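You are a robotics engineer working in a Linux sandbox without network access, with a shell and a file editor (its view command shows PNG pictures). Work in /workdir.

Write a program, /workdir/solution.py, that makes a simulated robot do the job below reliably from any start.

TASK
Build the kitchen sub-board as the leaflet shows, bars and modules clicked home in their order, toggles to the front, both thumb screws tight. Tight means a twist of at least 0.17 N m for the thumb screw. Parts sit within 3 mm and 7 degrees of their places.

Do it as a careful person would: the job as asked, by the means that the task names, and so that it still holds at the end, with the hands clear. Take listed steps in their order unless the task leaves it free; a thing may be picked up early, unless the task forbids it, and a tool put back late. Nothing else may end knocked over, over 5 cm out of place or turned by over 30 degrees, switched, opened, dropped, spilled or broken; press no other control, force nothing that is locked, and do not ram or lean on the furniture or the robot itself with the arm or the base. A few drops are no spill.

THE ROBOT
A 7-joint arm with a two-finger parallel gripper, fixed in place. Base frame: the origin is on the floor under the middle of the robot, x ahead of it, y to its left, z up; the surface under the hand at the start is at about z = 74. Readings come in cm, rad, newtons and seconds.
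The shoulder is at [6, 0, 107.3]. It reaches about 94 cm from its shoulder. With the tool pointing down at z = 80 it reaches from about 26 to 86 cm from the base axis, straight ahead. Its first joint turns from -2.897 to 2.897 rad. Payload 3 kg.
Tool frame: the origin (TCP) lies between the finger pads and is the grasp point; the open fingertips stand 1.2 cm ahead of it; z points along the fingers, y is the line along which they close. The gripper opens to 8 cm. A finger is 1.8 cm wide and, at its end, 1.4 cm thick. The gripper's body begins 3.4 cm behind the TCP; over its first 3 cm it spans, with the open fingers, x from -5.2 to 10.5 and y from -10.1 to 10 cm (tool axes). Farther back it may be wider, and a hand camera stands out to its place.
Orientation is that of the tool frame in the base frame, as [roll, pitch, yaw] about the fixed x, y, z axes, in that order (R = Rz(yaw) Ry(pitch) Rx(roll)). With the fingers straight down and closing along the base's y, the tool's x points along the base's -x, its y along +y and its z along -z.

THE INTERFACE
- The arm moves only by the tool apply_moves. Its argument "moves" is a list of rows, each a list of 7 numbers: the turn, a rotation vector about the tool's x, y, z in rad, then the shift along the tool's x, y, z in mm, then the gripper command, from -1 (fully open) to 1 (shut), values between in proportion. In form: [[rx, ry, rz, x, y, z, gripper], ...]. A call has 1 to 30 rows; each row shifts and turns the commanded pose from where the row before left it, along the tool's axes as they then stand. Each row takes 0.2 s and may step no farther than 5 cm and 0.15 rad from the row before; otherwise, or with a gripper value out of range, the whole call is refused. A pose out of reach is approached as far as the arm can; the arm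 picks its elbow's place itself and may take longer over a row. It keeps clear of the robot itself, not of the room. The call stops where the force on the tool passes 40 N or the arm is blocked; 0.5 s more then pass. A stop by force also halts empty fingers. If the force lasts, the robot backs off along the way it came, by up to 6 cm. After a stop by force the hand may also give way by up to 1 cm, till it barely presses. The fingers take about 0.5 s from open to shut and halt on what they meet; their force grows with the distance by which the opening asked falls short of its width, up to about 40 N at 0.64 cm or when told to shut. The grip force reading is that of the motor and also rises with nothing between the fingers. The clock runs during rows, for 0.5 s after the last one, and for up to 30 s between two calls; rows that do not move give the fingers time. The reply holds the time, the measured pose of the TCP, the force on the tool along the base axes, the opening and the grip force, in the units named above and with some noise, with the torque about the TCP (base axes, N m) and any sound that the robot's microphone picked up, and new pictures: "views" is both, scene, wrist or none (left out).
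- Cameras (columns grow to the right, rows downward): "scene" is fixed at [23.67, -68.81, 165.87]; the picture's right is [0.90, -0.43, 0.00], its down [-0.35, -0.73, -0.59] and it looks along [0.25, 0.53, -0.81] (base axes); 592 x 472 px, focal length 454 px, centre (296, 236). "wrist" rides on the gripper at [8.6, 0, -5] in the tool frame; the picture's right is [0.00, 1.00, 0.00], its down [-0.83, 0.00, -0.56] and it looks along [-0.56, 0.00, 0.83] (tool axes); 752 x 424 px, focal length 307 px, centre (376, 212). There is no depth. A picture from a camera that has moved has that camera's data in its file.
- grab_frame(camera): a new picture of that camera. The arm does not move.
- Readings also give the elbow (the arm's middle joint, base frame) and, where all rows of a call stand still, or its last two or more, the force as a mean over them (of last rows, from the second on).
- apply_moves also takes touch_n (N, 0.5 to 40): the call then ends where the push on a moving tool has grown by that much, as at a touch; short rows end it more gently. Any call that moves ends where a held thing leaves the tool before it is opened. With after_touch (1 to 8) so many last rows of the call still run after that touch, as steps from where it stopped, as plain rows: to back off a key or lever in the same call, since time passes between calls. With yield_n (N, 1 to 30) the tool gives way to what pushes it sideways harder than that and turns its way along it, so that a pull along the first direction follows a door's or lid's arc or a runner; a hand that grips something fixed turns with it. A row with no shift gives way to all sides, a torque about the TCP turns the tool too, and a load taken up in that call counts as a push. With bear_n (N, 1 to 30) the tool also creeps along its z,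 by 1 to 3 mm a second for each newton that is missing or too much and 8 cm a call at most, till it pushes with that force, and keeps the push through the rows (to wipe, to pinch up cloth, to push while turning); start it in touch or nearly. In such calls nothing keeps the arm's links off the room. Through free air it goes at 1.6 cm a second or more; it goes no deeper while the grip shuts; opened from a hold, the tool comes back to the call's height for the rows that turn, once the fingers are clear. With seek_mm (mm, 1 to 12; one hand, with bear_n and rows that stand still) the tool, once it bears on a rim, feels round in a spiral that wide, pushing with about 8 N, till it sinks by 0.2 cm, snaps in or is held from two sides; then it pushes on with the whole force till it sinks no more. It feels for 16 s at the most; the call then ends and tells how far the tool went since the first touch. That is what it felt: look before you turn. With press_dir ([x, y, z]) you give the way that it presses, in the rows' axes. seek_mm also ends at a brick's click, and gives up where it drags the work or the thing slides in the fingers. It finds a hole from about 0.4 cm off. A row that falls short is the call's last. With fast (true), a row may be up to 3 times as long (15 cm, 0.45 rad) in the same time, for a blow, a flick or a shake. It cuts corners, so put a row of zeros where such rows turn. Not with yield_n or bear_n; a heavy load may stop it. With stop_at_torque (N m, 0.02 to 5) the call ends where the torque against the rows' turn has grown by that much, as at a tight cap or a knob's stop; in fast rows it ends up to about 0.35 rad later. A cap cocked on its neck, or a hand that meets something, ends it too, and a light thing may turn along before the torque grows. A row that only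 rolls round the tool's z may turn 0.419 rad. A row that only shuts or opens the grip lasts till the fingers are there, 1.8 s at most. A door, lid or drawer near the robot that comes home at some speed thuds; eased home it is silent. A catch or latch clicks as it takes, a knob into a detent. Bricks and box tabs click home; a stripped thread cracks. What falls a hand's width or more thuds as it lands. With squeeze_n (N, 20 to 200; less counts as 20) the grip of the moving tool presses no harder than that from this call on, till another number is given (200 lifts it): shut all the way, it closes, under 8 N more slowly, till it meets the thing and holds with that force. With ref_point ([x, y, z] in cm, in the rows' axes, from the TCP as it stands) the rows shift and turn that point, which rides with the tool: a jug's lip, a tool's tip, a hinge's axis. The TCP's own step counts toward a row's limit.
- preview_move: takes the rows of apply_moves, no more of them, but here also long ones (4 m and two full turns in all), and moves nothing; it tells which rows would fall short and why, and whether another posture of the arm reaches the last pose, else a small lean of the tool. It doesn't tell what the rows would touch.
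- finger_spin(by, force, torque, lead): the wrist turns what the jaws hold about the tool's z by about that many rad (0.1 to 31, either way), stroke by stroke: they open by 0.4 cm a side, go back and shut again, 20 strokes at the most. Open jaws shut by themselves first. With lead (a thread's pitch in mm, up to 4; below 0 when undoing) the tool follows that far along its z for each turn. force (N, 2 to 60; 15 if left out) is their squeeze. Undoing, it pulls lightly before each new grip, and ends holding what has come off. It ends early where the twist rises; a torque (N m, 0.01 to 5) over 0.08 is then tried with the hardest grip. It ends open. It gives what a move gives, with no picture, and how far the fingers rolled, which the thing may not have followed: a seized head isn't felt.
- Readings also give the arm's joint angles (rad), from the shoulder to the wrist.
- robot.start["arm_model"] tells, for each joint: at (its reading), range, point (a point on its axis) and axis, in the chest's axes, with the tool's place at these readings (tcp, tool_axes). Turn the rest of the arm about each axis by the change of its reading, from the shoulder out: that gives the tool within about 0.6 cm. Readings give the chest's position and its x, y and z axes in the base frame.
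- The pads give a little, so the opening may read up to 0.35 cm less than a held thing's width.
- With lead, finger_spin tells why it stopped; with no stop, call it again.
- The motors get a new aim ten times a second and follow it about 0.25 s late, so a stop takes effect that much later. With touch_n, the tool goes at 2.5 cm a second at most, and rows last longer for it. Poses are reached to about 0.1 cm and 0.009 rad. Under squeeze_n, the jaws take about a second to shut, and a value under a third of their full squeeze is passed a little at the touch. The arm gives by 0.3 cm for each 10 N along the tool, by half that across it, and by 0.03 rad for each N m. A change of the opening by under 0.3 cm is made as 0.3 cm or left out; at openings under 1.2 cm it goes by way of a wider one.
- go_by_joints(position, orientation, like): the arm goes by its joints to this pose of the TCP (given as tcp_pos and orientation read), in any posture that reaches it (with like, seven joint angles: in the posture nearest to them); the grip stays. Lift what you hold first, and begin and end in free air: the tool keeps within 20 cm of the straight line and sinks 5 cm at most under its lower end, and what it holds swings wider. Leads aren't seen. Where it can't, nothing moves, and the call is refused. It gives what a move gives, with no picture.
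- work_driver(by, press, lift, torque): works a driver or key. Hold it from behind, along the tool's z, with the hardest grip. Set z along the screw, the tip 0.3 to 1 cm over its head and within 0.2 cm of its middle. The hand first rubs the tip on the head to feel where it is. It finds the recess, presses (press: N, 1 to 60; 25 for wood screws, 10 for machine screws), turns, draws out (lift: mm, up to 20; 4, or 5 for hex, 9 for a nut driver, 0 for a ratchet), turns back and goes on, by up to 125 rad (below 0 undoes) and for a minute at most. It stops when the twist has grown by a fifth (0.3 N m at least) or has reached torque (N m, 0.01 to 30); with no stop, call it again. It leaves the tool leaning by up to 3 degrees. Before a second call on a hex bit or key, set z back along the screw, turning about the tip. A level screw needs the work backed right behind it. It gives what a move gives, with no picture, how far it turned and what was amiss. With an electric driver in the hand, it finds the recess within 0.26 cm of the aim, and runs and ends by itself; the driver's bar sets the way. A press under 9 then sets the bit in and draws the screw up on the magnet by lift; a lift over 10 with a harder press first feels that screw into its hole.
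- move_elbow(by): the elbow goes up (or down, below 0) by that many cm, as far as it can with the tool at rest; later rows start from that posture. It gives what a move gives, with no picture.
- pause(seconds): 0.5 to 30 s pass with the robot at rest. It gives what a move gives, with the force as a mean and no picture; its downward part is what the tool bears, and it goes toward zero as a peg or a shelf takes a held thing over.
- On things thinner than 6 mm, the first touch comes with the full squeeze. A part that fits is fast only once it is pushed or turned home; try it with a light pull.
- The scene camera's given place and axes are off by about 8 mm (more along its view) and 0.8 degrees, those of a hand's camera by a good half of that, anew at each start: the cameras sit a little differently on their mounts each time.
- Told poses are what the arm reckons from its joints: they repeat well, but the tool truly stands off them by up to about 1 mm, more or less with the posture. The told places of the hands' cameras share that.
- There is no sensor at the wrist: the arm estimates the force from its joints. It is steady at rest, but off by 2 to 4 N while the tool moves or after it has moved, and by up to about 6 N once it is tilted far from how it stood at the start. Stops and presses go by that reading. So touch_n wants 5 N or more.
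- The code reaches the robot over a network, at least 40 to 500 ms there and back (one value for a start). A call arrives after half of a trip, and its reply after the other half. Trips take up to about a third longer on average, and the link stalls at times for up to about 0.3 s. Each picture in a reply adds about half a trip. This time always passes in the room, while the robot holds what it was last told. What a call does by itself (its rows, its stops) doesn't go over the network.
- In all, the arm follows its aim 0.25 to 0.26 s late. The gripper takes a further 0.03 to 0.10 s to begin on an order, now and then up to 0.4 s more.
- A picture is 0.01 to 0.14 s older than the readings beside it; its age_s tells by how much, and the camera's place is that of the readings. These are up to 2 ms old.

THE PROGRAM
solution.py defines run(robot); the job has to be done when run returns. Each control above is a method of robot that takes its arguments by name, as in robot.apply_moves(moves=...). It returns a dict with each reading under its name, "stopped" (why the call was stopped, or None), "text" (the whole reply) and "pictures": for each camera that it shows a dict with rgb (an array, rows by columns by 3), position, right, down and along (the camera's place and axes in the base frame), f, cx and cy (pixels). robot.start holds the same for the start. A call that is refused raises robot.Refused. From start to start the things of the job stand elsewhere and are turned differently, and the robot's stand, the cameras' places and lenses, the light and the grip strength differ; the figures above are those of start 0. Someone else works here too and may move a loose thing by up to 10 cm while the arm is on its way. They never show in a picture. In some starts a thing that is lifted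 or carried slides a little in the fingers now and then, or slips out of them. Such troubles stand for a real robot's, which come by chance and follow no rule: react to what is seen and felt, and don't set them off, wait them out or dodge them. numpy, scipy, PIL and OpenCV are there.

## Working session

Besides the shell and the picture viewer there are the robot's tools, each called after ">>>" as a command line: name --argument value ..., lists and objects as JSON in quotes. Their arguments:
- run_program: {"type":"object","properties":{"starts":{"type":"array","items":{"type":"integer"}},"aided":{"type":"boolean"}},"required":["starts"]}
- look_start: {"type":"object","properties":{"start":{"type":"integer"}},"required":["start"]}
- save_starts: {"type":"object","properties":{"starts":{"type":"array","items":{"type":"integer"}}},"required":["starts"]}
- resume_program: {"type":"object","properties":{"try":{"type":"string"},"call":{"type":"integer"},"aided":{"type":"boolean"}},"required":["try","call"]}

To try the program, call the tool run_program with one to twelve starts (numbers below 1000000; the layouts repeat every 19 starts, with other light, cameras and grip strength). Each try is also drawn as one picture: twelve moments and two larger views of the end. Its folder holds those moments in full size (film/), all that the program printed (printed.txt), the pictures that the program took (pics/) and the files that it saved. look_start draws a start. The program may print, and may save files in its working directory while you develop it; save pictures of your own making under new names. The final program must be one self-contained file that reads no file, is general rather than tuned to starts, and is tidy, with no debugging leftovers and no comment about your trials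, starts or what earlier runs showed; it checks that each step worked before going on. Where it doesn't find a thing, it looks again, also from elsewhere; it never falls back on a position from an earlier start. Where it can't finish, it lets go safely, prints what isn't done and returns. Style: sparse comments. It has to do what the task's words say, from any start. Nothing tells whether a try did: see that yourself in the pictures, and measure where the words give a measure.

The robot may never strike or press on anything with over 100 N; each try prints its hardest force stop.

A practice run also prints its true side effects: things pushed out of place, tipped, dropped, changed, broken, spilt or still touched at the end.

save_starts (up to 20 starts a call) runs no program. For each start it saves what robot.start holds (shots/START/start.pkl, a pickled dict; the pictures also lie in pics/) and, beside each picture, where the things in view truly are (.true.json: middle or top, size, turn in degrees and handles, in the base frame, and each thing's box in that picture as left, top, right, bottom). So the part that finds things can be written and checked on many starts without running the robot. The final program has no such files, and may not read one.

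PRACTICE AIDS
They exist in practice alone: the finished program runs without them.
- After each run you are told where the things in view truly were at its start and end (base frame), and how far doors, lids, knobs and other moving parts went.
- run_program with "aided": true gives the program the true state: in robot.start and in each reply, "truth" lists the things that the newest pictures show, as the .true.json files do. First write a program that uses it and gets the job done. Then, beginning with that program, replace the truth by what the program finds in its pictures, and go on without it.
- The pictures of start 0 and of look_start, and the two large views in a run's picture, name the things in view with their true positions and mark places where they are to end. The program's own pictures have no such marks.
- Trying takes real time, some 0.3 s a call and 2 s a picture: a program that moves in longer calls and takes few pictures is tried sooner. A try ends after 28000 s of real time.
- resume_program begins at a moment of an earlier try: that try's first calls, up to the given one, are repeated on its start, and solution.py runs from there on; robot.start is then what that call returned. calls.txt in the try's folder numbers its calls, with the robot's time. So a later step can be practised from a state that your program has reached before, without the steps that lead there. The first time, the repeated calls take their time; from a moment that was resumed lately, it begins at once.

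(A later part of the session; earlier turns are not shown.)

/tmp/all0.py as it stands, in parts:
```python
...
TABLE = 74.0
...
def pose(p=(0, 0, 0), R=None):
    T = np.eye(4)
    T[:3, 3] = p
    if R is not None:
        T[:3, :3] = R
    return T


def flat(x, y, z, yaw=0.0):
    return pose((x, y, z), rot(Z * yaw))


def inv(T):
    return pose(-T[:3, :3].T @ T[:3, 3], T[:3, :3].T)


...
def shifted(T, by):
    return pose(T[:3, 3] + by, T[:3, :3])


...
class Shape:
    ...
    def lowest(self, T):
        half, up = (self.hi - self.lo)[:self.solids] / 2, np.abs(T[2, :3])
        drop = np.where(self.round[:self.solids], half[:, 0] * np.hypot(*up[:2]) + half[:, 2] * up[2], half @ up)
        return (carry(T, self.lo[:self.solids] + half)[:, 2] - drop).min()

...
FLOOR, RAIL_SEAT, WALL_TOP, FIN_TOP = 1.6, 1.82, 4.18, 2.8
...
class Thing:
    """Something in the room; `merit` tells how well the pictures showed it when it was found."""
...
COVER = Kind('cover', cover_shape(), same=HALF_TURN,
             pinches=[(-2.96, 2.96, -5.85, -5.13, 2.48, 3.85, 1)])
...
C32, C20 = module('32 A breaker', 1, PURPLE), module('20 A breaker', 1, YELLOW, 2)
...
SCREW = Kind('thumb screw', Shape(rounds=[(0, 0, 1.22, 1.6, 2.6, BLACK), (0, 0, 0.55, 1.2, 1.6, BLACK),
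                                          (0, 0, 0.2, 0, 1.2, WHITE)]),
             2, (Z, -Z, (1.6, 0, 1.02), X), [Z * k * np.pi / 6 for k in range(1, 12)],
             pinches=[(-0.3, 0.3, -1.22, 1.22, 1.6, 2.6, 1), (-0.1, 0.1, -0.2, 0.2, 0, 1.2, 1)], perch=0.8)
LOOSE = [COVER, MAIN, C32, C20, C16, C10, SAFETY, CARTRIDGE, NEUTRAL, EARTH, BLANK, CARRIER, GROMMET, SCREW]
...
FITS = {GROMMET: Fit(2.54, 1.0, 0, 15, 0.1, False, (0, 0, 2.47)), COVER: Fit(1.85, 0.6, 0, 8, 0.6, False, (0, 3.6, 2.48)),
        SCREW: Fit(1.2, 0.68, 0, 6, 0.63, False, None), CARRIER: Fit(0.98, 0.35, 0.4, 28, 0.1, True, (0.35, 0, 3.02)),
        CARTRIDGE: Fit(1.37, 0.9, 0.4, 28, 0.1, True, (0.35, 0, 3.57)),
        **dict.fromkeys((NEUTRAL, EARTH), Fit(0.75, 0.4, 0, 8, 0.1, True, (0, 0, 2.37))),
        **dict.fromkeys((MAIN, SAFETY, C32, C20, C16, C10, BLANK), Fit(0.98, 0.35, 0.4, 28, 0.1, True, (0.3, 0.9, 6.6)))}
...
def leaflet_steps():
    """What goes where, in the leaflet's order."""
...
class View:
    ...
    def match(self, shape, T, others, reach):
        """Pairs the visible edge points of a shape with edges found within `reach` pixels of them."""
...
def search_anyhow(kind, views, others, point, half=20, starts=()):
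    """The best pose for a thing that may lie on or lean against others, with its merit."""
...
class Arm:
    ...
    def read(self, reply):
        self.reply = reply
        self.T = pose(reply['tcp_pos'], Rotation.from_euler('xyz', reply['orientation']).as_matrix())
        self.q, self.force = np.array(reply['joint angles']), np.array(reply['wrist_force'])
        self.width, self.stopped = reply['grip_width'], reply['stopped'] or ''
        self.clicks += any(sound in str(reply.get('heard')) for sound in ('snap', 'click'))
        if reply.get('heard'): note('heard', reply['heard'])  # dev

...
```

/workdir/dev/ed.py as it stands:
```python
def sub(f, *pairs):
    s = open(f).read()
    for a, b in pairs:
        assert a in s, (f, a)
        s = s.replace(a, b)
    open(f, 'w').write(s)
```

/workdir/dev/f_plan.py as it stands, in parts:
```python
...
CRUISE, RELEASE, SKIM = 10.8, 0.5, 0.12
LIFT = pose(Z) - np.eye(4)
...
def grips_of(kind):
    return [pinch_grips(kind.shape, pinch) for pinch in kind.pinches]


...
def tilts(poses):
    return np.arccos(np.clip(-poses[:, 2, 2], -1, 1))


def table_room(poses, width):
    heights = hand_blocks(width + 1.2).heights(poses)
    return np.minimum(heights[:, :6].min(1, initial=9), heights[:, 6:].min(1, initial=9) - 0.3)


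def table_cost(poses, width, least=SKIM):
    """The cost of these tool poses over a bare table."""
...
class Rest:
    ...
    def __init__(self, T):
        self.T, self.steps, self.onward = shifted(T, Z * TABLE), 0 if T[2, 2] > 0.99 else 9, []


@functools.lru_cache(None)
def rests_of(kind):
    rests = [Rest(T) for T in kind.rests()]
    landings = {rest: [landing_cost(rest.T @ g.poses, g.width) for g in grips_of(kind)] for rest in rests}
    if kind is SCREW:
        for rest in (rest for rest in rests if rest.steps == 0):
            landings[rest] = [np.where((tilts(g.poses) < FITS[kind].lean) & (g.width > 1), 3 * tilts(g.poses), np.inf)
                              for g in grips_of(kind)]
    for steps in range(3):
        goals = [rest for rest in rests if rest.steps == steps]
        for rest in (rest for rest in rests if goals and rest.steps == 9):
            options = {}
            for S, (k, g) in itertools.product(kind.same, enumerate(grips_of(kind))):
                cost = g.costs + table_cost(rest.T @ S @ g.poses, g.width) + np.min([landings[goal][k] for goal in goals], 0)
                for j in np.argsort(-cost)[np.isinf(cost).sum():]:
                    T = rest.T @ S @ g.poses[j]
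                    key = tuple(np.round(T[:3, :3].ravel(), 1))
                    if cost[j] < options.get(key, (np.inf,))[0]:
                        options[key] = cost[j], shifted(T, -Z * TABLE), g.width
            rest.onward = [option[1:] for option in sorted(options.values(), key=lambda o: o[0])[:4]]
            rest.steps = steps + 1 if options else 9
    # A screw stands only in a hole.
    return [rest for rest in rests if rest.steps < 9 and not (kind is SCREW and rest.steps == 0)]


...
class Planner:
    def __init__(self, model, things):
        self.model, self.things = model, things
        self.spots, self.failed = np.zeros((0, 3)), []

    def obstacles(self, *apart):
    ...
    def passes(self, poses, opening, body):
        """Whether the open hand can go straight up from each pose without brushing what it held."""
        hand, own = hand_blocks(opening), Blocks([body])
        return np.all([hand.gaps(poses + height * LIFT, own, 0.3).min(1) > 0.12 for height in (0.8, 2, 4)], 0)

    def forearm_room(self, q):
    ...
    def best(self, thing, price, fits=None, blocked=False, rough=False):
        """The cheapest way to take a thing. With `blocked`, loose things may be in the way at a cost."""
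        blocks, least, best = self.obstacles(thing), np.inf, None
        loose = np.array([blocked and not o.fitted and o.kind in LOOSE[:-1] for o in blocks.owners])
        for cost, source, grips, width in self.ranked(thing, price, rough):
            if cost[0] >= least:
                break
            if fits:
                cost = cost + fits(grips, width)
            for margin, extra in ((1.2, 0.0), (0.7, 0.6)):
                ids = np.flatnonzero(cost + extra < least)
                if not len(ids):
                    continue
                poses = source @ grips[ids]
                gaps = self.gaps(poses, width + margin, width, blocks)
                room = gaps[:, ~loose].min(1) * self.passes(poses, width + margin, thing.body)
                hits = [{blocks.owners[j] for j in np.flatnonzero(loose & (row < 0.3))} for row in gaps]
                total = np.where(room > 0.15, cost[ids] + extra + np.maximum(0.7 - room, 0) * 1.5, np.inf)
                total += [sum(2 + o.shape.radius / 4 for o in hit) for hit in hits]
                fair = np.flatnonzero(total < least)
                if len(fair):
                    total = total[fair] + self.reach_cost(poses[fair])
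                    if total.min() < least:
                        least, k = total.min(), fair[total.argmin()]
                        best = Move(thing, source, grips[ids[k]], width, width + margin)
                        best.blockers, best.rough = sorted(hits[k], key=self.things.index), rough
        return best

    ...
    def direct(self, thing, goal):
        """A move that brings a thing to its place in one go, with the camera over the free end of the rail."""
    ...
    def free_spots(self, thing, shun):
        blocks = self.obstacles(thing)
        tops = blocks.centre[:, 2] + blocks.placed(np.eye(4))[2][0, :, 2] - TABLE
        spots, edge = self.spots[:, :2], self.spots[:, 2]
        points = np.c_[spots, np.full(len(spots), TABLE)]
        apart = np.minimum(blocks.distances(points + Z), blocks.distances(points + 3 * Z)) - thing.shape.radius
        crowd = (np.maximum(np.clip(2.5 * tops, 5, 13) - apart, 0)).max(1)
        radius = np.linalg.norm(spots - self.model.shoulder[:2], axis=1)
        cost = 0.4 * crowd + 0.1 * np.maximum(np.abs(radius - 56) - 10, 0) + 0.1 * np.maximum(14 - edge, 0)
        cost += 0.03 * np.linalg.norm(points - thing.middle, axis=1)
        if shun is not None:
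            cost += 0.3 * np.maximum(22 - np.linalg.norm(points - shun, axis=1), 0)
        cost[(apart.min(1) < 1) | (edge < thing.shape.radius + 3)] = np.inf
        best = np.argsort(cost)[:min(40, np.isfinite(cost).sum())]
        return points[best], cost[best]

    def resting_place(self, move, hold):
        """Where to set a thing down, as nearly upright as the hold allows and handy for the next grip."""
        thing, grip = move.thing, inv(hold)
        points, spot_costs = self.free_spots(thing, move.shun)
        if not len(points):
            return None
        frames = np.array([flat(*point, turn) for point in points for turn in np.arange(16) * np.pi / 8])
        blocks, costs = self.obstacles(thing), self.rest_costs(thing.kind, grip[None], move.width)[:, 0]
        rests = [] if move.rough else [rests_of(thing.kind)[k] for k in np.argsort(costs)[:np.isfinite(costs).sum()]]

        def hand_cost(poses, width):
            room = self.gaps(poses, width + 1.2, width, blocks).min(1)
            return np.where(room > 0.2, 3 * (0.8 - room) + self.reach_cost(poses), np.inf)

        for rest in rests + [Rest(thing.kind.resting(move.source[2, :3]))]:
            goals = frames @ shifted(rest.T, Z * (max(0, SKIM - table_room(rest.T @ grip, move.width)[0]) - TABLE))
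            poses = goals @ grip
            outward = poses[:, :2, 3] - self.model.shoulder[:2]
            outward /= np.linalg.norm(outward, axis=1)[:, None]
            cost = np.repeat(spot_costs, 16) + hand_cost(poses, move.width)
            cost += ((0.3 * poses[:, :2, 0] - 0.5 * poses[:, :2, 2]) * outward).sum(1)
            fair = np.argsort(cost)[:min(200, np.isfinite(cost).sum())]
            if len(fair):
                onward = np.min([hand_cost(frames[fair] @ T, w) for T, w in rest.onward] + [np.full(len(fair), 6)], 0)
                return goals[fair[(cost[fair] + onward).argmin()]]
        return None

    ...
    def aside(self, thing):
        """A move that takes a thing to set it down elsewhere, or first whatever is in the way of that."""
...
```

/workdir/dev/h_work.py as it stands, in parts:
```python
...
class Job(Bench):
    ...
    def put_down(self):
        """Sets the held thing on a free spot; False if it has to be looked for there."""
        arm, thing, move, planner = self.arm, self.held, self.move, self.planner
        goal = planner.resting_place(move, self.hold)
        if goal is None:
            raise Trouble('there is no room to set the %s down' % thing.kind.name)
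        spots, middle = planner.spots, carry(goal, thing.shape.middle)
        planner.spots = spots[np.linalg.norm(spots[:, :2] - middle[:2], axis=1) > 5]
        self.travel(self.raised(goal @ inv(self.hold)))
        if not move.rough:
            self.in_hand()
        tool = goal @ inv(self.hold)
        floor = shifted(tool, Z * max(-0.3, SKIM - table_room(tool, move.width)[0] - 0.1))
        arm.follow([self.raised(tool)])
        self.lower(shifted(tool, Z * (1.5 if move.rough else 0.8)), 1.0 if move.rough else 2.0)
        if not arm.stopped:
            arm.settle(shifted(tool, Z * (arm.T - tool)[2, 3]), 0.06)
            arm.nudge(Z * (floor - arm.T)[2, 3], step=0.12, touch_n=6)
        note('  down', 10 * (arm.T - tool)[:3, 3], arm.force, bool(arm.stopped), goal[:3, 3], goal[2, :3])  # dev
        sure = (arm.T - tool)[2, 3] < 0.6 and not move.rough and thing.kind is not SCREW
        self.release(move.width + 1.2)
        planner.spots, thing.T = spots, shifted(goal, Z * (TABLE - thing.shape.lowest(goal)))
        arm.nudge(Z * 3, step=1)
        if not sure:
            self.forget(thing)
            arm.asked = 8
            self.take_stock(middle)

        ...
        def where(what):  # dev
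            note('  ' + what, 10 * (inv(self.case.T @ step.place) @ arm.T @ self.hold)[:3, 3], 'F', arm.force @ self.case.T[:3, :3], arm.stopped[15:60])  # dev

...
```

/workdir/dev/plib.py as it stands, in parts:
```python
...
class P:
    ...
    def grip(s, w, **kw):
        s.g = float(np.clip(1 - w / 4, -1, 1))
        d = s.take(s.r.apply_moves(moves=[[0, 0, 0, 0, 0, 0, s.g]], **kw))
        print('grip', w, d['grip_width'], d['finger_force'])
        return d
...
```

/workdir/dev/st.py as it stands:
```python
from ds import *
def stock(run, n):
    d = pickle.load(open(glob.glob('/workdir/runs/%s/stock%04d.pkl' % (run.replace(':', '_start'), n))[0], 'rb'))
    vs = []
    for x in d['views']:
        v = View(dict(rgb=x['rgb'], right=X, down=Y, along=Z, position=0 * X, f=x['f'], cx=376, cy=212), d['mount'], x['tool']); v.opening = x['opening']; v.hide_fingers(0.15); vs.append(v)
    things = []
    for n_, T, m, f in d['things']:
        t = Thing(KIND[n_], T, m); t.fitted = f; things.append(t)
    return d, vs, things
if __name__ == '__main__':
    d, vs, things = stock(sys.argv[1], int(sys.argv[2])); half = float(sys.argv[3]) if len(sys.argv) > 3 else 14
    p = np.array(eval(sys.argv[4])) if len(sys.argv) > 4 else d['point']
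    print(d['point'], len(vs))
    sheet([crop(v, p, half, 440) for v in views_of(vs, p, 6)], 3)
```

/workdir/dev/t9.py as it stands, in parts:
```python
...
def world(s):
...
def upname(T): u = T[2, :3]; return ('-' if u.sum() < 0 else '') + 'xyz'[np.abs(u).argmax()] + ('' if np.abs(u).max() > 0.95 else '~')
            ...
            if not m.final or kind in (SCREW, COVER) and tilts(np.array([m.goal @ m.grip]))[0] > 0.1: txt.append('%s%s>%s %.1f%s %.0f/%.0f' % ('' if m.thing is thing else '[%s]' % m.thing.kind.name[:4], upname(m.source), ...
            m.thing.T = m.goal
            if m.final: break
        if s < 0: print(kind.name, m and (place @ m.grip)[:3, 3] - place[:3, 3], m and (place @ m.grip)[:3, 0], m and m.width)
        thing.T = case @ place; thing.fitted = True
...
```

```bash
cd /workdir/dev; export OMP_NUM_THREADS=1 OPENBLAS_NUM_THREADS=1; awk '$1>=425 && $1<=700' ../runs/031_start64/log.txt | grep -E '==|TROUBLE|down|after|add|short' | sed -E 's/ +/ /g' | cut -c1-160 | head -40; echo; awk '$1>=876 && $1<=1130' ../runs/031_start67/log.txt | grep -vE 'second|width|relook|short' | sed -E 's/ +/ /g' | cut -c1-150 | head -70
```

```text
433 after 0.55 [0.15 0.06 0.2 ] home True
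433 == 20 A breaker final [0.51 0. 5.78] 4.48 [0.06] [19.11 46.95 77.72] t=992
436 short [ 0.03 -0.16 0.49] [ 0. -0. 0.] [ 0.76 0.25 0.5 2.44 -0.24 0.5 -1.04] [0.59] False
445 TROUBLE DROPPED 20 A breaker [29.29 42.88 90.7 ] t=1013
458 add 20 A breaker 0.83 [42. 51.08 76.93] [-0.85 0.53 -0.03]
458 == 20 A breaker final [0.51 0. 5.78] 4.48 [0.06] [40.6 58.98 77.7 ] t=1044
480 after 0.58 [-0.02 -0.01 0.14] home True
480 == 16 A breaker final [0.51 0. 5.78] 4.48 [0.06] [20.79 60.68 77.72] t=1102
483 short [-0.01 -0.04 0.46] [-0. 0. 0.] [ 0.94 0.56 0.4 1.93 -0.32 0.71 -0.96] [1.1] False
505 after 0.64 [ 0.01 -0.21 0.35] home True
505 == 20 A breaker aside [-1.01 0.45 3.54] 6.09 [16.78] [42. 51.08 76.93] t=1148
506 short [-0.08 0.02 0.49] [ 0. -0. -0.] [ 0.85 0.66 0.11 1.63 -0.04 1.15 0.23] [1.08] False
521 down [0.04 0.11 0.37] [-1.9 -0.3 1.9] True [38.1 76.04 74.87] [-1. 0. 0.]
523 == 20 A breaker aside [-1.01 0. 6.06] 4.48 [45.] [34.42 76.04 74.87] t=1186
540 down [0.55 0.52 0.04] [-2.5 -1.2 5. ] False [34.42 76.04 74. ] [0. 0. 1.]
542 == 20 A breaker aside [0. 0. 4.11] 1.74 [15.] [34.42 76.04 77.69] t=1229
559 down [-0.32 0.38 -0.38] [-1.1 -0.1 1.5] True [34.42 76.04 74. ] [0. 0. 1.]
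561 == 20 A breaker aside [0. 0. 4.11] 1.74 [15.] [34.42 76.04 77.69] t=1267
563 short [0.24 0.23 0.04] [ 0. 0. -0.] [ 1.24 1.02 0.02 1.06 -0.28 0.9 -2.14] [0.54] False
581 down [ 0.08 0.55 -0.31] [-0.3 -0.9 3.7] False [34.42 76.04 74. ] [0. 0. 1.]
583 == 20 A breaker aside [0. 0. 4.11] 1.74 [15.] [34.42 76.04 77.69] t=1305
585 short [-0.24 -0.01 -0.19] [-0. -0. 0.01] [ 1.22 1.04 0.04 1.03 -0.29 0.92 -2.13] [0.54] False
603 down [ 0.06 0.18 -0.36] [-3. 0.9 3.3] False [34.42 76.04 74. ] [0. 0. 1.]
605 == 20 A breaker aside [0. 0. 4.11] 1.74 [15.] [34.42 76.04 77.69] t=1342
624 down [-0.01 0.2 -0.42] [-1.2 -0.3 1. ] True [34.42 76.04 74. ] [0. 0. 1.]
626 == 20 A breaker aside [0. 0. 4.11] 1.74 [15.] [34.42 76.04 77.69] t=1378
643 down [ 0.29 0.58 -0.13] [0. 0. 2.1] True [34.42 76.04 74. ] [0. 0. 1.]
645 == 20 A breaker aside [0. 0. 4.11] 1.74 [15.] [34.42 76.04 77.69] t=1412
662 down [ 0.3 0.28 -0.2 ] [0. 0.1 2.5] True [34.42 76.04 74. ] [0. 0. 1.]
664 == 20 A breaker aside [0. 0. 4.11] 1.74 [15.] [34.42 76.04 77.69] t=1446
666 short [-0.05 -0.32 0.03] [ 0. 0. -0.] [ 1.21 1.06 0.07 1. -0.33 0.94 -2.12] [0.54] False
681 down [-0.33 0.82 -0.34] [-0.7 0.2 1.1] True [34.42 76.04 74. ] [0. 0. 1.]
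683 == 20 A breaker aside [0. 0. 4.11] 1.74 [15.] [34.42 76.04 77.69] t=1481
699 down [ 0.81 0.66 -0.27] [-2.1 0.2 5.7] False [34.42 76.04 74. ] [0. 0. 1.]

878 TROUBLE DROPPED cover [48.95 36.58 92.78] t=1882
890 anyhow cover [0.65 0.21 0. 0. ] [0, 1, 4, 5, 7, 10]
890 add cover 0.65 [55.09 33.91 80.07] [0. 0.52 0.86]
890 == cover final [-0. -5.49 3.96] 0.72 [31.05] [55.09 33.91 80.07] t=1908
894 blocked [ 0.08 -0.05 1.26] [-0.9 -2.3 0.3] stopped in row 7: the force on the tool changed by as much a
894 TROUBLE something is in the way [51.58 34.51 85.9 ] t=1940
906 == cover final [ 1.1 -5.49 3.96] 0.72 [31.05] [55.05 33.9 80.07] t=1968
911 blocked [-0.03 -0.03 1.35] [-0.7 -2.5 1.4] stopped in row 7: the force on the tool changed by as much a
911 TROUBLE something is in the way [51.24 33.39 85.99] t=1978
923 == cover final [-1.1 -5.49 3.96] 0.72 [31.05] [55.03 33.96 80.07] t=2005
928 blocked [0.08 0. 1.22] [-0.2 -0.5 -0.9] stopped in row 8: the force on the tool changed by as much a
928 TROUBLE something is in the way [51.69 35.62 85.86] t=2015
940 == cover final [ 2.21 -5.49 3.96] 0.72 [31.05] [55.04 34.21 80.07] t=2042
945 blocked [0.1 0.03 1.27] [-0.2 -1.1 -0.1] stopped in row 8: the force on the tool changed by as much a
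945 TROUBLE something is in the way [51.25 32.48 85.91] t=2052
957 == cover final [-2.21 -5.49 3.96] 0.72 [31.05] [55.05 34.21 80.07] t=2080
962 blocked [ 0.1 -0.09 1.14] [-0.8 -0.7 -1. ] stopped in row 9: the force on the tool changed by as much a
962 TROUBLE something is in the way [51.82 36.77 85.79] t=2090
975 == cover final [-0. -5.49 3.96] 0.72 [31.05] [55.04 34.19 80.07] t=2119
979 blocked [0.14 0.06 1.23] [-1.3 -1.8 -0.6] stopped in row 20: the force on the tool changed by as much 
979 TROUBLE something is in the way [60.88 33.51 80.21] t=2130
991 == cover final [ 1.1 -5.49 3.96] 0.72 [31.05] [55.05 34.24 80.07] t=2160
995 blocked [0.04 0.09 1.17] [ 0.8 -1.6 -2.5] stopped in row 20: the force on the tool changed by as much 
995 TROUBLE something is in the way [60.95 34.61 80.15] t=2171
1007 == cover final [-0. -5.49 3.96] 0.72 [31.05] [55.11 33.55 80.07] t=2202
1011 blocked [0.04 0.04 1.3 ] [-0.6 -1.4 1.2] stopped in row 19: the force on the tool changed by as much 
1011 TROUBLE something is in the way [60.82 32.6 80.28] t=2213
1023 == cover final [-1.1 -5.49 3.96] 0.72 [31.05] [55.06 33.56 80.07] t=2243
1027 blocked [0.11 0.05 1.21] [-1.5 -1.3 -0.8] stopped in row 20: the force on the tool changed by as much 
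1027 TROUBLE something is in the way [60.68 31.55 80.19] t=2254
1039 == cover final [-2.21 -5.49 3.96] 0.72 [31.05] [55.01 33.57 80.07] t=2284
1051 in hand 0.60 0.60 [-0.16 0.05 0.45] [-0.11 0.14 -0.02]
1055 in hand 0.66 0.66 [ 0.01 0.04 -0.03] [ 0.03 0.05 -0. ]
1055 case 0.00 [0. 0. 0.]
1059 over [-0. -0.07 22.46] F [ 0.5 -2.06 -3.3 ] 
1060 touch [0.86 0.28 0.33] F [ 0.49 -2.33 2.01] 17: the force on the tool changed by as much 
1063 after 0.60 [0.53 0.5 0.25] home True
1063 == thumb screw final [0.24 0. 2.94] 2.44 [0.12] [10.4 46.75 76.19] t=2329
1074 TROUBLE DROPPED thumb screw [28.65 45.22 87.76] t=2362
1087 add thumb screw 0.60 [11.43 60.64 75.3 ] [ 0. 0. -1.]
1087 == thumb screw final [-0.24 0. 2.94] 2.44 [0.12] [ 6.82 51.04 76.19] t=2392
1100 in hand 0.56 0.56 [-0.32 0.03 0.07] [-0.02 0.66 0. ]
1105 in hand 0.54 0.54 [-0.08 -0.02 0.13] [-0. 0.01 -0. ]
1105 case 0.85 [ 1.03 0.27 -0.16]
1106 over [-0.04 -0. 15.87] F [ 0.71 -0.28 0. ] 
1107 touch [-0.32 0.35 8.47] F [-0.78 -2.19 0.5 ] 8: the force on the tool changed by as much a
1108 seek [-0.71 -0.03 4.78] F [ 0.21 -2.19 -0.5 ] 2: it sank and bears again, or is held from t
1114 spin 19.37 [-1.03 0.75 -1.76] 
1115 spin 15.71 [-1.23 0.95 -3.86] 
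1116 spin 4.08 [-1.03 0.55 -5.06] the twist at the wrist rose to the torque asked for
1117 check 0.00 the twist at the wrist rose to the torque asked for
1119 after 0.68 [-0.82 -0.45 0.31] home True
1119 == thumb screw aside [ 0.7 0. -0.45] 0.40 [60.] [11.43 60.64 75.3 ] t=2624
1130 in hand 0.00 0.00 [-0. -0. -0.] [-0. 0. -0.]
```

```bash
cd /workdir/dev; awk '$1>=1130' ../runs/031_start67/log.txt | grep -vE 'second|width|relook|short|elbow' | sed -E 's/ +/ /g' | cut -c1-150 | head -14; python - <<'EOF'
import glob, re, numpy as np
# where natural slips happened, and how far the thing ended from the hand
rows = []
for f in sorted(glob.glob('/workdir/runs/0[23][0-9]*/log.txt')):
    L = open(f).read().splitlines(); case = None
    for i, l in enumerate(L):
        m = re.match(r'\d+ case 0\.\d+ \[(.*?)\] \[', l)
        if m and case is None: case = np.array(m[1].split(), float)
        m = re.match(r'\d+ == (.*?) (final|aside|rough) .*\[(.*?)\] t=', l)
        if m: cur = m[1]; src = np.array(m[3].split(), float)
        m = re.match(r'\d+ TROUBLE (it slipped|DROPPED).*?\[(.*?)\]', l)
        if m:
            p = np.array(m[2].split(), float); e = next((re.match(r'\d+ add .*? 0\.\d+ \[(.*?)\]', x) for x in L[i:i + 40] if (' add ' + cur) in x), None)
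            rows.append((m[1], cur, np.linalg.norm((p - src)[:2]), np.linalg.norm((p - case)[:2]), np.linalg.norm((np.array(e[1].split(), float) - p)[:2]) if e else 99))
for kind in ('it slipped', 'DROPPED'):
    R = [r for r in rows if r[0] == kind]; print(kind, len(R), 'near the case (<16 cm):', sum(r[3] < 16 for r in R), 'ended from hand, cm:', np.percentile([r[4] for r in R], [50, 75, 90, 100]).round(0))
print([(r[0][:2], round(r[3]), round(r[4])) for r in rows if 'screw' in r[1]])
EOF
```

```text
1130 in hand 0.00 0.00 [-0. -0. -0.] [-0. 0. -0.]
1134 down [ 0.29 -0.32 1.49] [ 0.5 -2.2 1.6] True [15.2 61.75 75.22] [1. 0. 0.]
1148 add thumb screw 0.62 [13.95 62.25 75.22] [ 1. -0. 0.]
1148 == thumb screw final [1.08 0. 2.94] 2.44 [55.] [13.95 62.25 75.22] t=2696
1157 TROUBLE DROPPED thumb screw [55.11 36.71 87.55] t=2722
1159 heard thud
1170 anyhow thumb screw [0.08 0.07 0.07 0.06] []
1212 anyhow thumb screw [0.07 0.06 0.05 0.05] []
1223 anyhow thumb screw [0.06 0.06 0.04 0.02] [12, 16, 18, 20]
1234 anyhow thumb screw [0.07 0.07 0.07 0.07] []
1245 anyhow thumb screw [0.19 0.18 0.17 0.15] [12]
1256 anyhow thumb screw [0. 0. 0. 0.] [0, 4, 5]
1267 anyhow thumb screw [0. 0. 0. 0.] [0]
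1278 anyhow thumb screw [0.18 0.18 0.18 0.17] [9, 39]
it slipped 66 near the case (<16 cm): 8 ended from hand, cm: [ 4.  6. 12. 19.]
DROPPED 66 near the case (<16 cm): 53 ended from hand, cm: [ 7. 16. 29. 99.]
[('DR', 14, 0), ('it', 29, 1), ('DR', 26, 2), ('DR', 13, 99), ('DR', 22, 3), ('DR', 8, 16), ('DR', 14, 1), ('DR', 8, 2), ('DR', 13, 1), ('DR', 14, 33), ('DR', 31, 3), ('DR', 32, 3), ('DR', 13, 2), ('DR', 35, 19), ('DR', 13, 23), ('DR', 14, 99), ('DR', 13, 1), ('DR', 31, 2)]
```

```bash
cd /workdir/dev; export OMP_NUM_THREADS=1 OPENBLAS_NUM_THREADS=1
python - <<'EOF'
from ed import sub
sub('f_plan.py',
("""        self.T, self.steps, self.onward = shifted(T, Z * TABLE), 0 if T[2, 2] > 0.99 else 9, []

""",
"""        self.T, self.steps, self.onward = shifted(T, Z * TABLE), 0 if T[2, 2] > 0.99 else 9, []

    def choose_onward(self, kind, prices):
        options = {}
        for S, (g, price) in itertools.product(kind.same, zip(grips_of(kind), prices)):
            cost = g.costs + table_cost(self.T @ S @ g.poses, g.width) + price
            for j in np.flatnonzero(np.isfinite(cost)):
                T = self.T @ S @ g.poses[j]
                key = tuple(np.round(T[:3, :3].ravel(), 1))
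                if cost[j] < options.get(key, (np.inf,))[0]:
                    options[key] = cost[j], shifted(T, -Z * TABLE), g.width
        self.onward = [option[1:] for option in sorted(options.values(), key=lambda o: o[0])[:4]]

"""),
("""    if kind is SCREW:
        for rest in (rest for rest in rests if rest.steps == 0):
            landings[rest] = [np.where((tilts(g.poses) < FITS[kind].lean) & (g.width > 1), 3 * tilts(g.poses), np.inf)
                              for g in grips_of(kind)]
""",
"""    for rest in (rest for rest in rests if rest.steps == 0):
        fitting = [np.where((tilts(g.poses) < FITS[kind].lean) & (np.abs(g.poses[:, 1, 1]) > 0.9)
                            & (g.width > 1 or kind is not SCREW), 3 * tilts(g.poses), np.inf) for g in grips_of(kind)]
        if kind is SCREW:
            landings[rest] = fitting
        else:
            rest.choose_onward(kind, fitting)
"""),
("""            options = {}
            for S, (k, g) in itertools.product(kind.same, enumerate(grips_of(kind))):
                cost = g.costs + table_cost(rest.T @ S @ g.poses, g.width) + np.min([landings[goal][k] for goal in goals], 0)
                for j in np.argsort(-cost)[np.isinf(cost).sum():]:
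                    T = rest.T @ S @ g.poses[j]
                    key = tuple(np.round(T[:3, :3].ravel(), 1))
                    if cost[j] < options.get(key, (np.inf,))[0]:
                        options[key] = cost[j], shifted(T, -Z * TABLE), g.width
            rest.onward = [option[1:] for option in sorted(options.values(), key=lambda o: o[0])[:4]]
            rest.steps = steps + 1 if options else 9
""",
"""            rest.choose_onward(kind, [np.min(costs, 0) for costs in zip(*map(landings.get, goals))])
            rest.steps = steps + 1 if rest.onward else 9
"""),
("""        self.spots, self.failed = np.zeros((0, 3)), []
""",
"""        self.spots, self.failed, self.used = np.zeros((0, 3)), [], collections.defaultdict(list)
"""),
("""        return np.all([hand.gaps(poses + height * LIFT, own, 0.3).min(1) > 0.12 for height in (0.8, 2, 4)], 0)
""",
"""        heights = (0, 0.4, 0.8, 1.2, 1.6, 2.2, 3, 4)
        return np.all([hand.gaps(poses + height * LIFT, own, 0.3).min(1) > 0.1 for height in heights], 0)
"""),
("""        cost += 0.03 * np.linalg.norm(points - thing.middle, axis=1)
""",
"""        cost += 0.03 * np.linalg.norm(points - thing.middle, axis=1)
        cost += sum(np.linalg.norm(spots - point[:2], axis=1) < 8 for point in self.used[thing.kind])
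"""),
("""                onward = np.min([hand_cost(frames[fair] @ T, w) for T, w in rest.onward] + [np.full(len(fair), 6)], 0)
                return goals[fair[(cost[fair] + onward).argmin()]]
""",
"""                onward = np.minimum([hand_cost(frames[fair] @ T, w) for T, w in rest.onward] or [0 * fair], 6)
                return goals[fair[(cost[fair] + onward.min(0) + 0.3 * onward.mean(0)).argmin()]]
"""),
("""            for margin, extra in ((1.2, 0.0), (0.7, 0.6)):
                ids = np.flatnonzero(cost + extra < least)
                if not len(ids):
                    continue
                poses = source @ grips[ids]
                gaps = self.gaps(poses, width + margin, width, blocks)
                room = gaps[:, ~loose].min(1) * self.passes(poses, width + margin, thing.body)
""",
"""            for margin, extra in ((1.2, 0.0), (0.7, 0.6), (2.4, 0.8)):
                ids = np.flatnonzero(cost + extra < least)
                if not len(ids) or (margin > 1.2 and width + margin > 8):
                    continue
                poses = source @ grips[ids]
                gaps = self.gaps(poses, width + margin, width, blocks)
                room = gaps[:, ~loose].min(1) * self.passes(poses, width + margin, thing.body)
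                room *= table_room(poses, width + margin - 1.2) > SKIM
"""))
sub('h_work.py',
("""        planner.spots, thing.T = spots, shifted(goal, Z * (TABLE - thing.shape.lowest(goal)))
""",
"""        planner.spots, thing.T = spots, shifted(goal, Z * (TABLE - thing.shape.lowest(goal)))
        planner.used[thing.kind].append(middle)
"""))
sub('t9.py', ("            m.thing.T = m.goal\n", "            m.thing.T = m.goal\n            if not m.final: P.used[m.thing.kind].append(m.thing.middle)\n"))
EOF
cat > t27.py <<'EOF'
from t9 import *
from st import stock
for k in LOOSE: print(k.name, [(upname(r.T), r.steps, len(r.onward)) for r in rests_of(k)])
P, case = world(10); d, vs, things = stock('031:67', 890); P.things[:] = [t for t in things if t.kind is not COVER]
m, T = search_anyhow(COVER, vs, [t.body for t in P.things], d['point']); th = Thing(COVER, T); P.things.append(th); t = time.time()
m = P.direct(th, things[0].T @ pose((0, 0, WALL_TOP))); print(m and (m.width, m.opening, m.grip[:3, 3], np.degrees(tilts(np.array([m.source @ m.grip])))), time.time() - t)
P, case = world(7); d, vs, things = stock('031:64', 458); P.things[:] = [t for t in things if t.fitted or t.kind not in (C20,)]
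th = Thing(C20, flat(34.42, 76.04, TABLE, np.radians(112))); P.things.append(th); goal = things[0].T @ leaflet_steps()[13].place
for k in range(4):
    m = P.direct(th, goal) or P.aside(th); print(m.final, th.middle)
    if m.final: break
    th.T = P.resting_place(m, inv(m.grip)); P.used[C20].append(th.middle)
EOF
python t27.py
```

```text
cover [('z', 0, 4)]
main switch [('z', 0, 2), ('x', 1, 4), ('-x', 1, 4), ('y', 1, 4), ('-y', 1, 4)]
32 A breaker [('z', 0, 2), ('x', 1, 4), ('-x', 1, 4), ('y', 1, 4), ('-y', 1, 4)]
20 A breaker [('z', 0, 2), ('x', 1, 4), ('-x', 1, 4), ('y', 1, 4), ('-y', 1, 4)]
16 A breaker [('z', 0, 2), ('x', 1, 4), ('-x', 1, 4), ('y', 1, 4), ('-y', 1, 4)]
10 A breaker [('z', 0, 2), ('x', 1, 4), ('-x', 1, 4), ('y', 1, 4), ('-y', 1, 4)]
safety switch [('z', 0, 2), ('x', 1, 4), ('-x', 1, 4), ('y', 1, 4), ('-y', 1, 4)]
surge cartridge [('z', 0, 2), ('x', 1, 4), ('y', 1, 4), ('-z', 2, 4)]
neutral bar [('z', 0, 2), ('y', 2, 4), ('x', 1, 4), ('-z', 2, 4)]
earth bar [('z', 0, 2), ('y', 2, 4), ('x', 1, 4), ('-z', 2, 4)]
blank module [('z', 0, 2), ('x', 1, 4), ('-x', 1, 4), ('y', 1, 4), ('-y', 1, 4), ('-z', 2, 4)]
surge carrier [('z', 0, 2), ('x', 1, 2), ('-x', 1, 2), ('y', 1, 4), ('-y', 1, 4), ('-z', 2, 4)]
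grommet [('z', 0, 2), ('y', 1, 1), ('x', 1, 4), ('-z', 2, 4)]
thumb screw [('-z', 2, 4), ('x~', 1, 4), ('x', 1, 1)]
anyhow cover [0.65 0.21 0.   0.  ] [0, 1, 4, 5, 7, 10]
(0.7199999999999998, 1.9199999999999997, array([-0.  , -5.49,  4.27]), array([31.05])) 0.11803889274597168
True [34.42 76.04 77.69]
```

```bash
cd /workdir/dev; export OMP_NUM_THREADS=1 OPENBLAS_NUM_THREADS=1; (timeout 560 python t9.py 0 1 2 3 4 5 6 7 8 9 > /tmp/a.txt 2>&1) & timeout 560 python t9.py 10 11 12 13 14 15 16 17 18 > /tmp/b.txt 2>&1; wait; cat /tmp/a.txt /tmp/b.txt | sed -E 's/ q\[[^]]*\]//g' | cut -c1-420
```

```text
0 nebar: -y>x 2.4 30/60, x>z 1.4 60/30 | eabar: -y>x 2.4 30/60, x>z 1.4 60/30 | suier: x>z 1.8 45/45 | sudge: x>x 4.5 0/0, x>z 4.5 30/60 | blule: x>z 4.5 45/45 | threw: z>F 2.4 15/15 21s
1 satch: x>z 4.5 30/60 | suier: x>z 1.8 30/60 | sudge: x>x 4.5 15/15, x>z 4.5 30/60 5s
2 suier: x>x 2.5 0/0, x>z 1.8 45/45 | sudge: x>x 4.5 0/0, x>z 4.5 30/60 5s
3 eabar: y>x 2.4 30/60, x>z 1.4 60/30 | satch: x>z 4.5 30/60 | suier: x>x 2.5 0/0, x>z 1.8 45/45 | sudge: x>x 4.5 15/15, x>z 4.5 30/60 | blule: x>x 6.6R 34/34, x>z 4.5 30/60 8s
4 nebar: -y>x 2.4 30/60, x>z 1.4 60/30 | suier: x>x 1.8 0/0, x>z 1.8 45/45 | sudge: x>x 3.6 15/15, x>z 4.5 30/60 | blule: z>z 1.7 15/15 7s
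5 grmet: z>z 1.0 30/30 | suier: x>z 1.8 30/60 | sudge: x>z 4.5 55/35 | 16ker: z>z 1.7 15/15 | blule: x>z 4.5 30/60 6s
6 suier: x>x 1.8 15/15, x>z 1.8 45/45 | sudge: -x>z 4.5 30/60 4s
7 nebar: -y>x 2.4 30/60, x>z 1.4 60/30 | suier: x>z 1.8 45/45 | sudge: x>x 3.6 0/0, -x>z 4.5 30/60 | blule: x>z 4.5 30/60 6s
8 nebar: -y>x 2.4 30/60, x>z 1.4 60/30 | match: x>x 6.1 15/15, x>z 4.5 45/45 | suier: x>z 1.8 30/60 | sudge: x>x 4.5 15/15, x>z 4.5 30/60 8s
9 eabar: -y>x 2.4 30/60, x>z 1.4 45/45 | suier: x>x 1.8 0/0, x>z 1.8 30/60 | sudge: -x>z 4.5 30/60 | 16ker: z>z 1.7 30/30 | blule: z>z 1.7 15/15 7s
10 suier: x>z 1.8 45/45 | sudge: x>x 3.6 0/0, x>z 4.5 30/60 | blule: x>x 4.5 35/35, x>z 4.5 30/60 16s
11 suier: x>z 1.8 30/60 | sudge: x>z 4.5 55/35 | 32ker: z>z 1.7 15/15 | 16ker: z>z 1.7 15/15 | blule: z>z 1.7 15/15 5s
12 nebar: y>x 2.4 30/60, x>z 1.4 60/30 | suier: x>x 2.5 15/15, x>z 1.8 45/45 | sudge: x>x 3.6 0/0, x>z 4.5 30/60 | 32ker: z>z 1.7 30/30 | 16ker: z>z 1.7 15/15 | 16ker: z>z 1.7 30/30 | blule: z>z 1.7 15/15 | cover: DRAG (array([-3.6 , -0.02,  1.94]), array([-3.,  0.,  0.])) 18s | threw: x~>x~ 2.4R 17/17, x~>F 2.4 28/30 32s
13 grmet: z>z 2.9 30/30 | eabar: y>x 2.4 30/60, x>z 1.4 60/30 | suier: x>z 1.8 45/45 | sudge: x>z 4.5 55/35 | blule: x>z 4.5 30/60 7s
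14 match: x>x 4.5 0/0, x>z 4.5 30/60 | suier: x>z 1.8 30/60 | sudge: x>z 4.5 30/60 | 16ker: z>z 1.7 30/30 | blule: x>z 4.5 30/60 6s
15 suier: x>z 1.8 30/60 | sudge: x>x 4.5 15/15, x>z 4.5 30/60 | blule: x>x 6.1 0/0, x>z 4.5 30/60 | threw: -z>x 0.4 60/30, x>F 2.4 55/35 6s
16 eabar: -y>x 2.4 30/60, x>z 1.4 60/30 | satch: x>z 4.5 30/60 | suier: x>x 2.5 15/15, x>z 1.8 45/45 | sudge: x>x 4.5 0/0, x>z 4.5 30/60 | 32ker: z>z 1.7 15/15 7s
17 nebar: y>y 2.4 15/15, y>x 2.4 45/45, x>z 1.4 45/45 | suier: x>z 1.8 30/60 | sudge: x>x 4.5 0/0, x>z 4.5 30/60 6s
18 suier: x>x 1.8 30/30, x>z 1.8 45/45 | sudge: x>z 4.5 30/60 | blule: x>x 6.1 0/0, x>z 4.5 35/55 | threw: z>F 2.4 15/15 | threw: -z>x 0.4 60/30, x>F 2.4 55/35 6s
```

```bash
cd /workdir; ls dev; wc -l dev/[a-z]_*.py; cat dev/final.py; cat dev/mk.sh
```

```text
a_geom.py
b_parts.py
ba0.py
c_view.py
cal
case.pkl
core.py
d_find.py
d_free.py
ds.py
e_arm.py
ed.py
f1.py
f2.py
f3.py
f4.py
f_plan.py
final.py
g_job.py
h3.npy
h3b.npy
h_work.py
harness.py
i_main.py
lg.sh
lg2.sh
m1.py
m2.py
meas.py
mem.sh
mk.sh
o1.py
p1.py
p2.py
p3.py
p4.py
plib.py
st.py
sta.py
sv.py
sv2.py
t1.py
t10.py
t11.py
t12.py
t13.py
t14.py
t15.py
t16.py
t17.py
t18.py
t19.py
t2.py
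t20.py
t21.py
t22.py
t23.py
t24.py
t25.py
t26.py
t27.py
t3.py
t4.py
t5.py
t6.py
t7.py
t8.py
t9.py
vw.py
x1.py
x2.py
x3.py
x4.py
x5.py
x6.py
   182 dev/a_geom.py
   178 dev/b_parts.py
   158 dev/c_view.py
   311 dev/d_find.py
   182 dev/d_free.py
   259 dev/e_arm.py
   363 dev/f_plan.py
   267 dev/g_job.py
   438 dev/h_work.py
    12 dev/i_main.py
  2350 total
import glob, re
src = ''.join(open(f).read() for f in sorted(glob.glob('/workdir/dev/[a-z]_*.py')))
out = ''.join(l for l in src.splitlines(True) if not l.rstrip().endswith('# dev'))
open('/workdir/solution.py', 'w').write(out)
compile(out, 'solution.py', 'exec')
print(len(out.splitlines()), 'lines; longest', max(map(len, out.splitlines())))
#!/bin/bash
cd /workdir/dev; cat [a-z]_*.py harness.py $1 > ../solution.py; python -m py_compile ../solution.py
```

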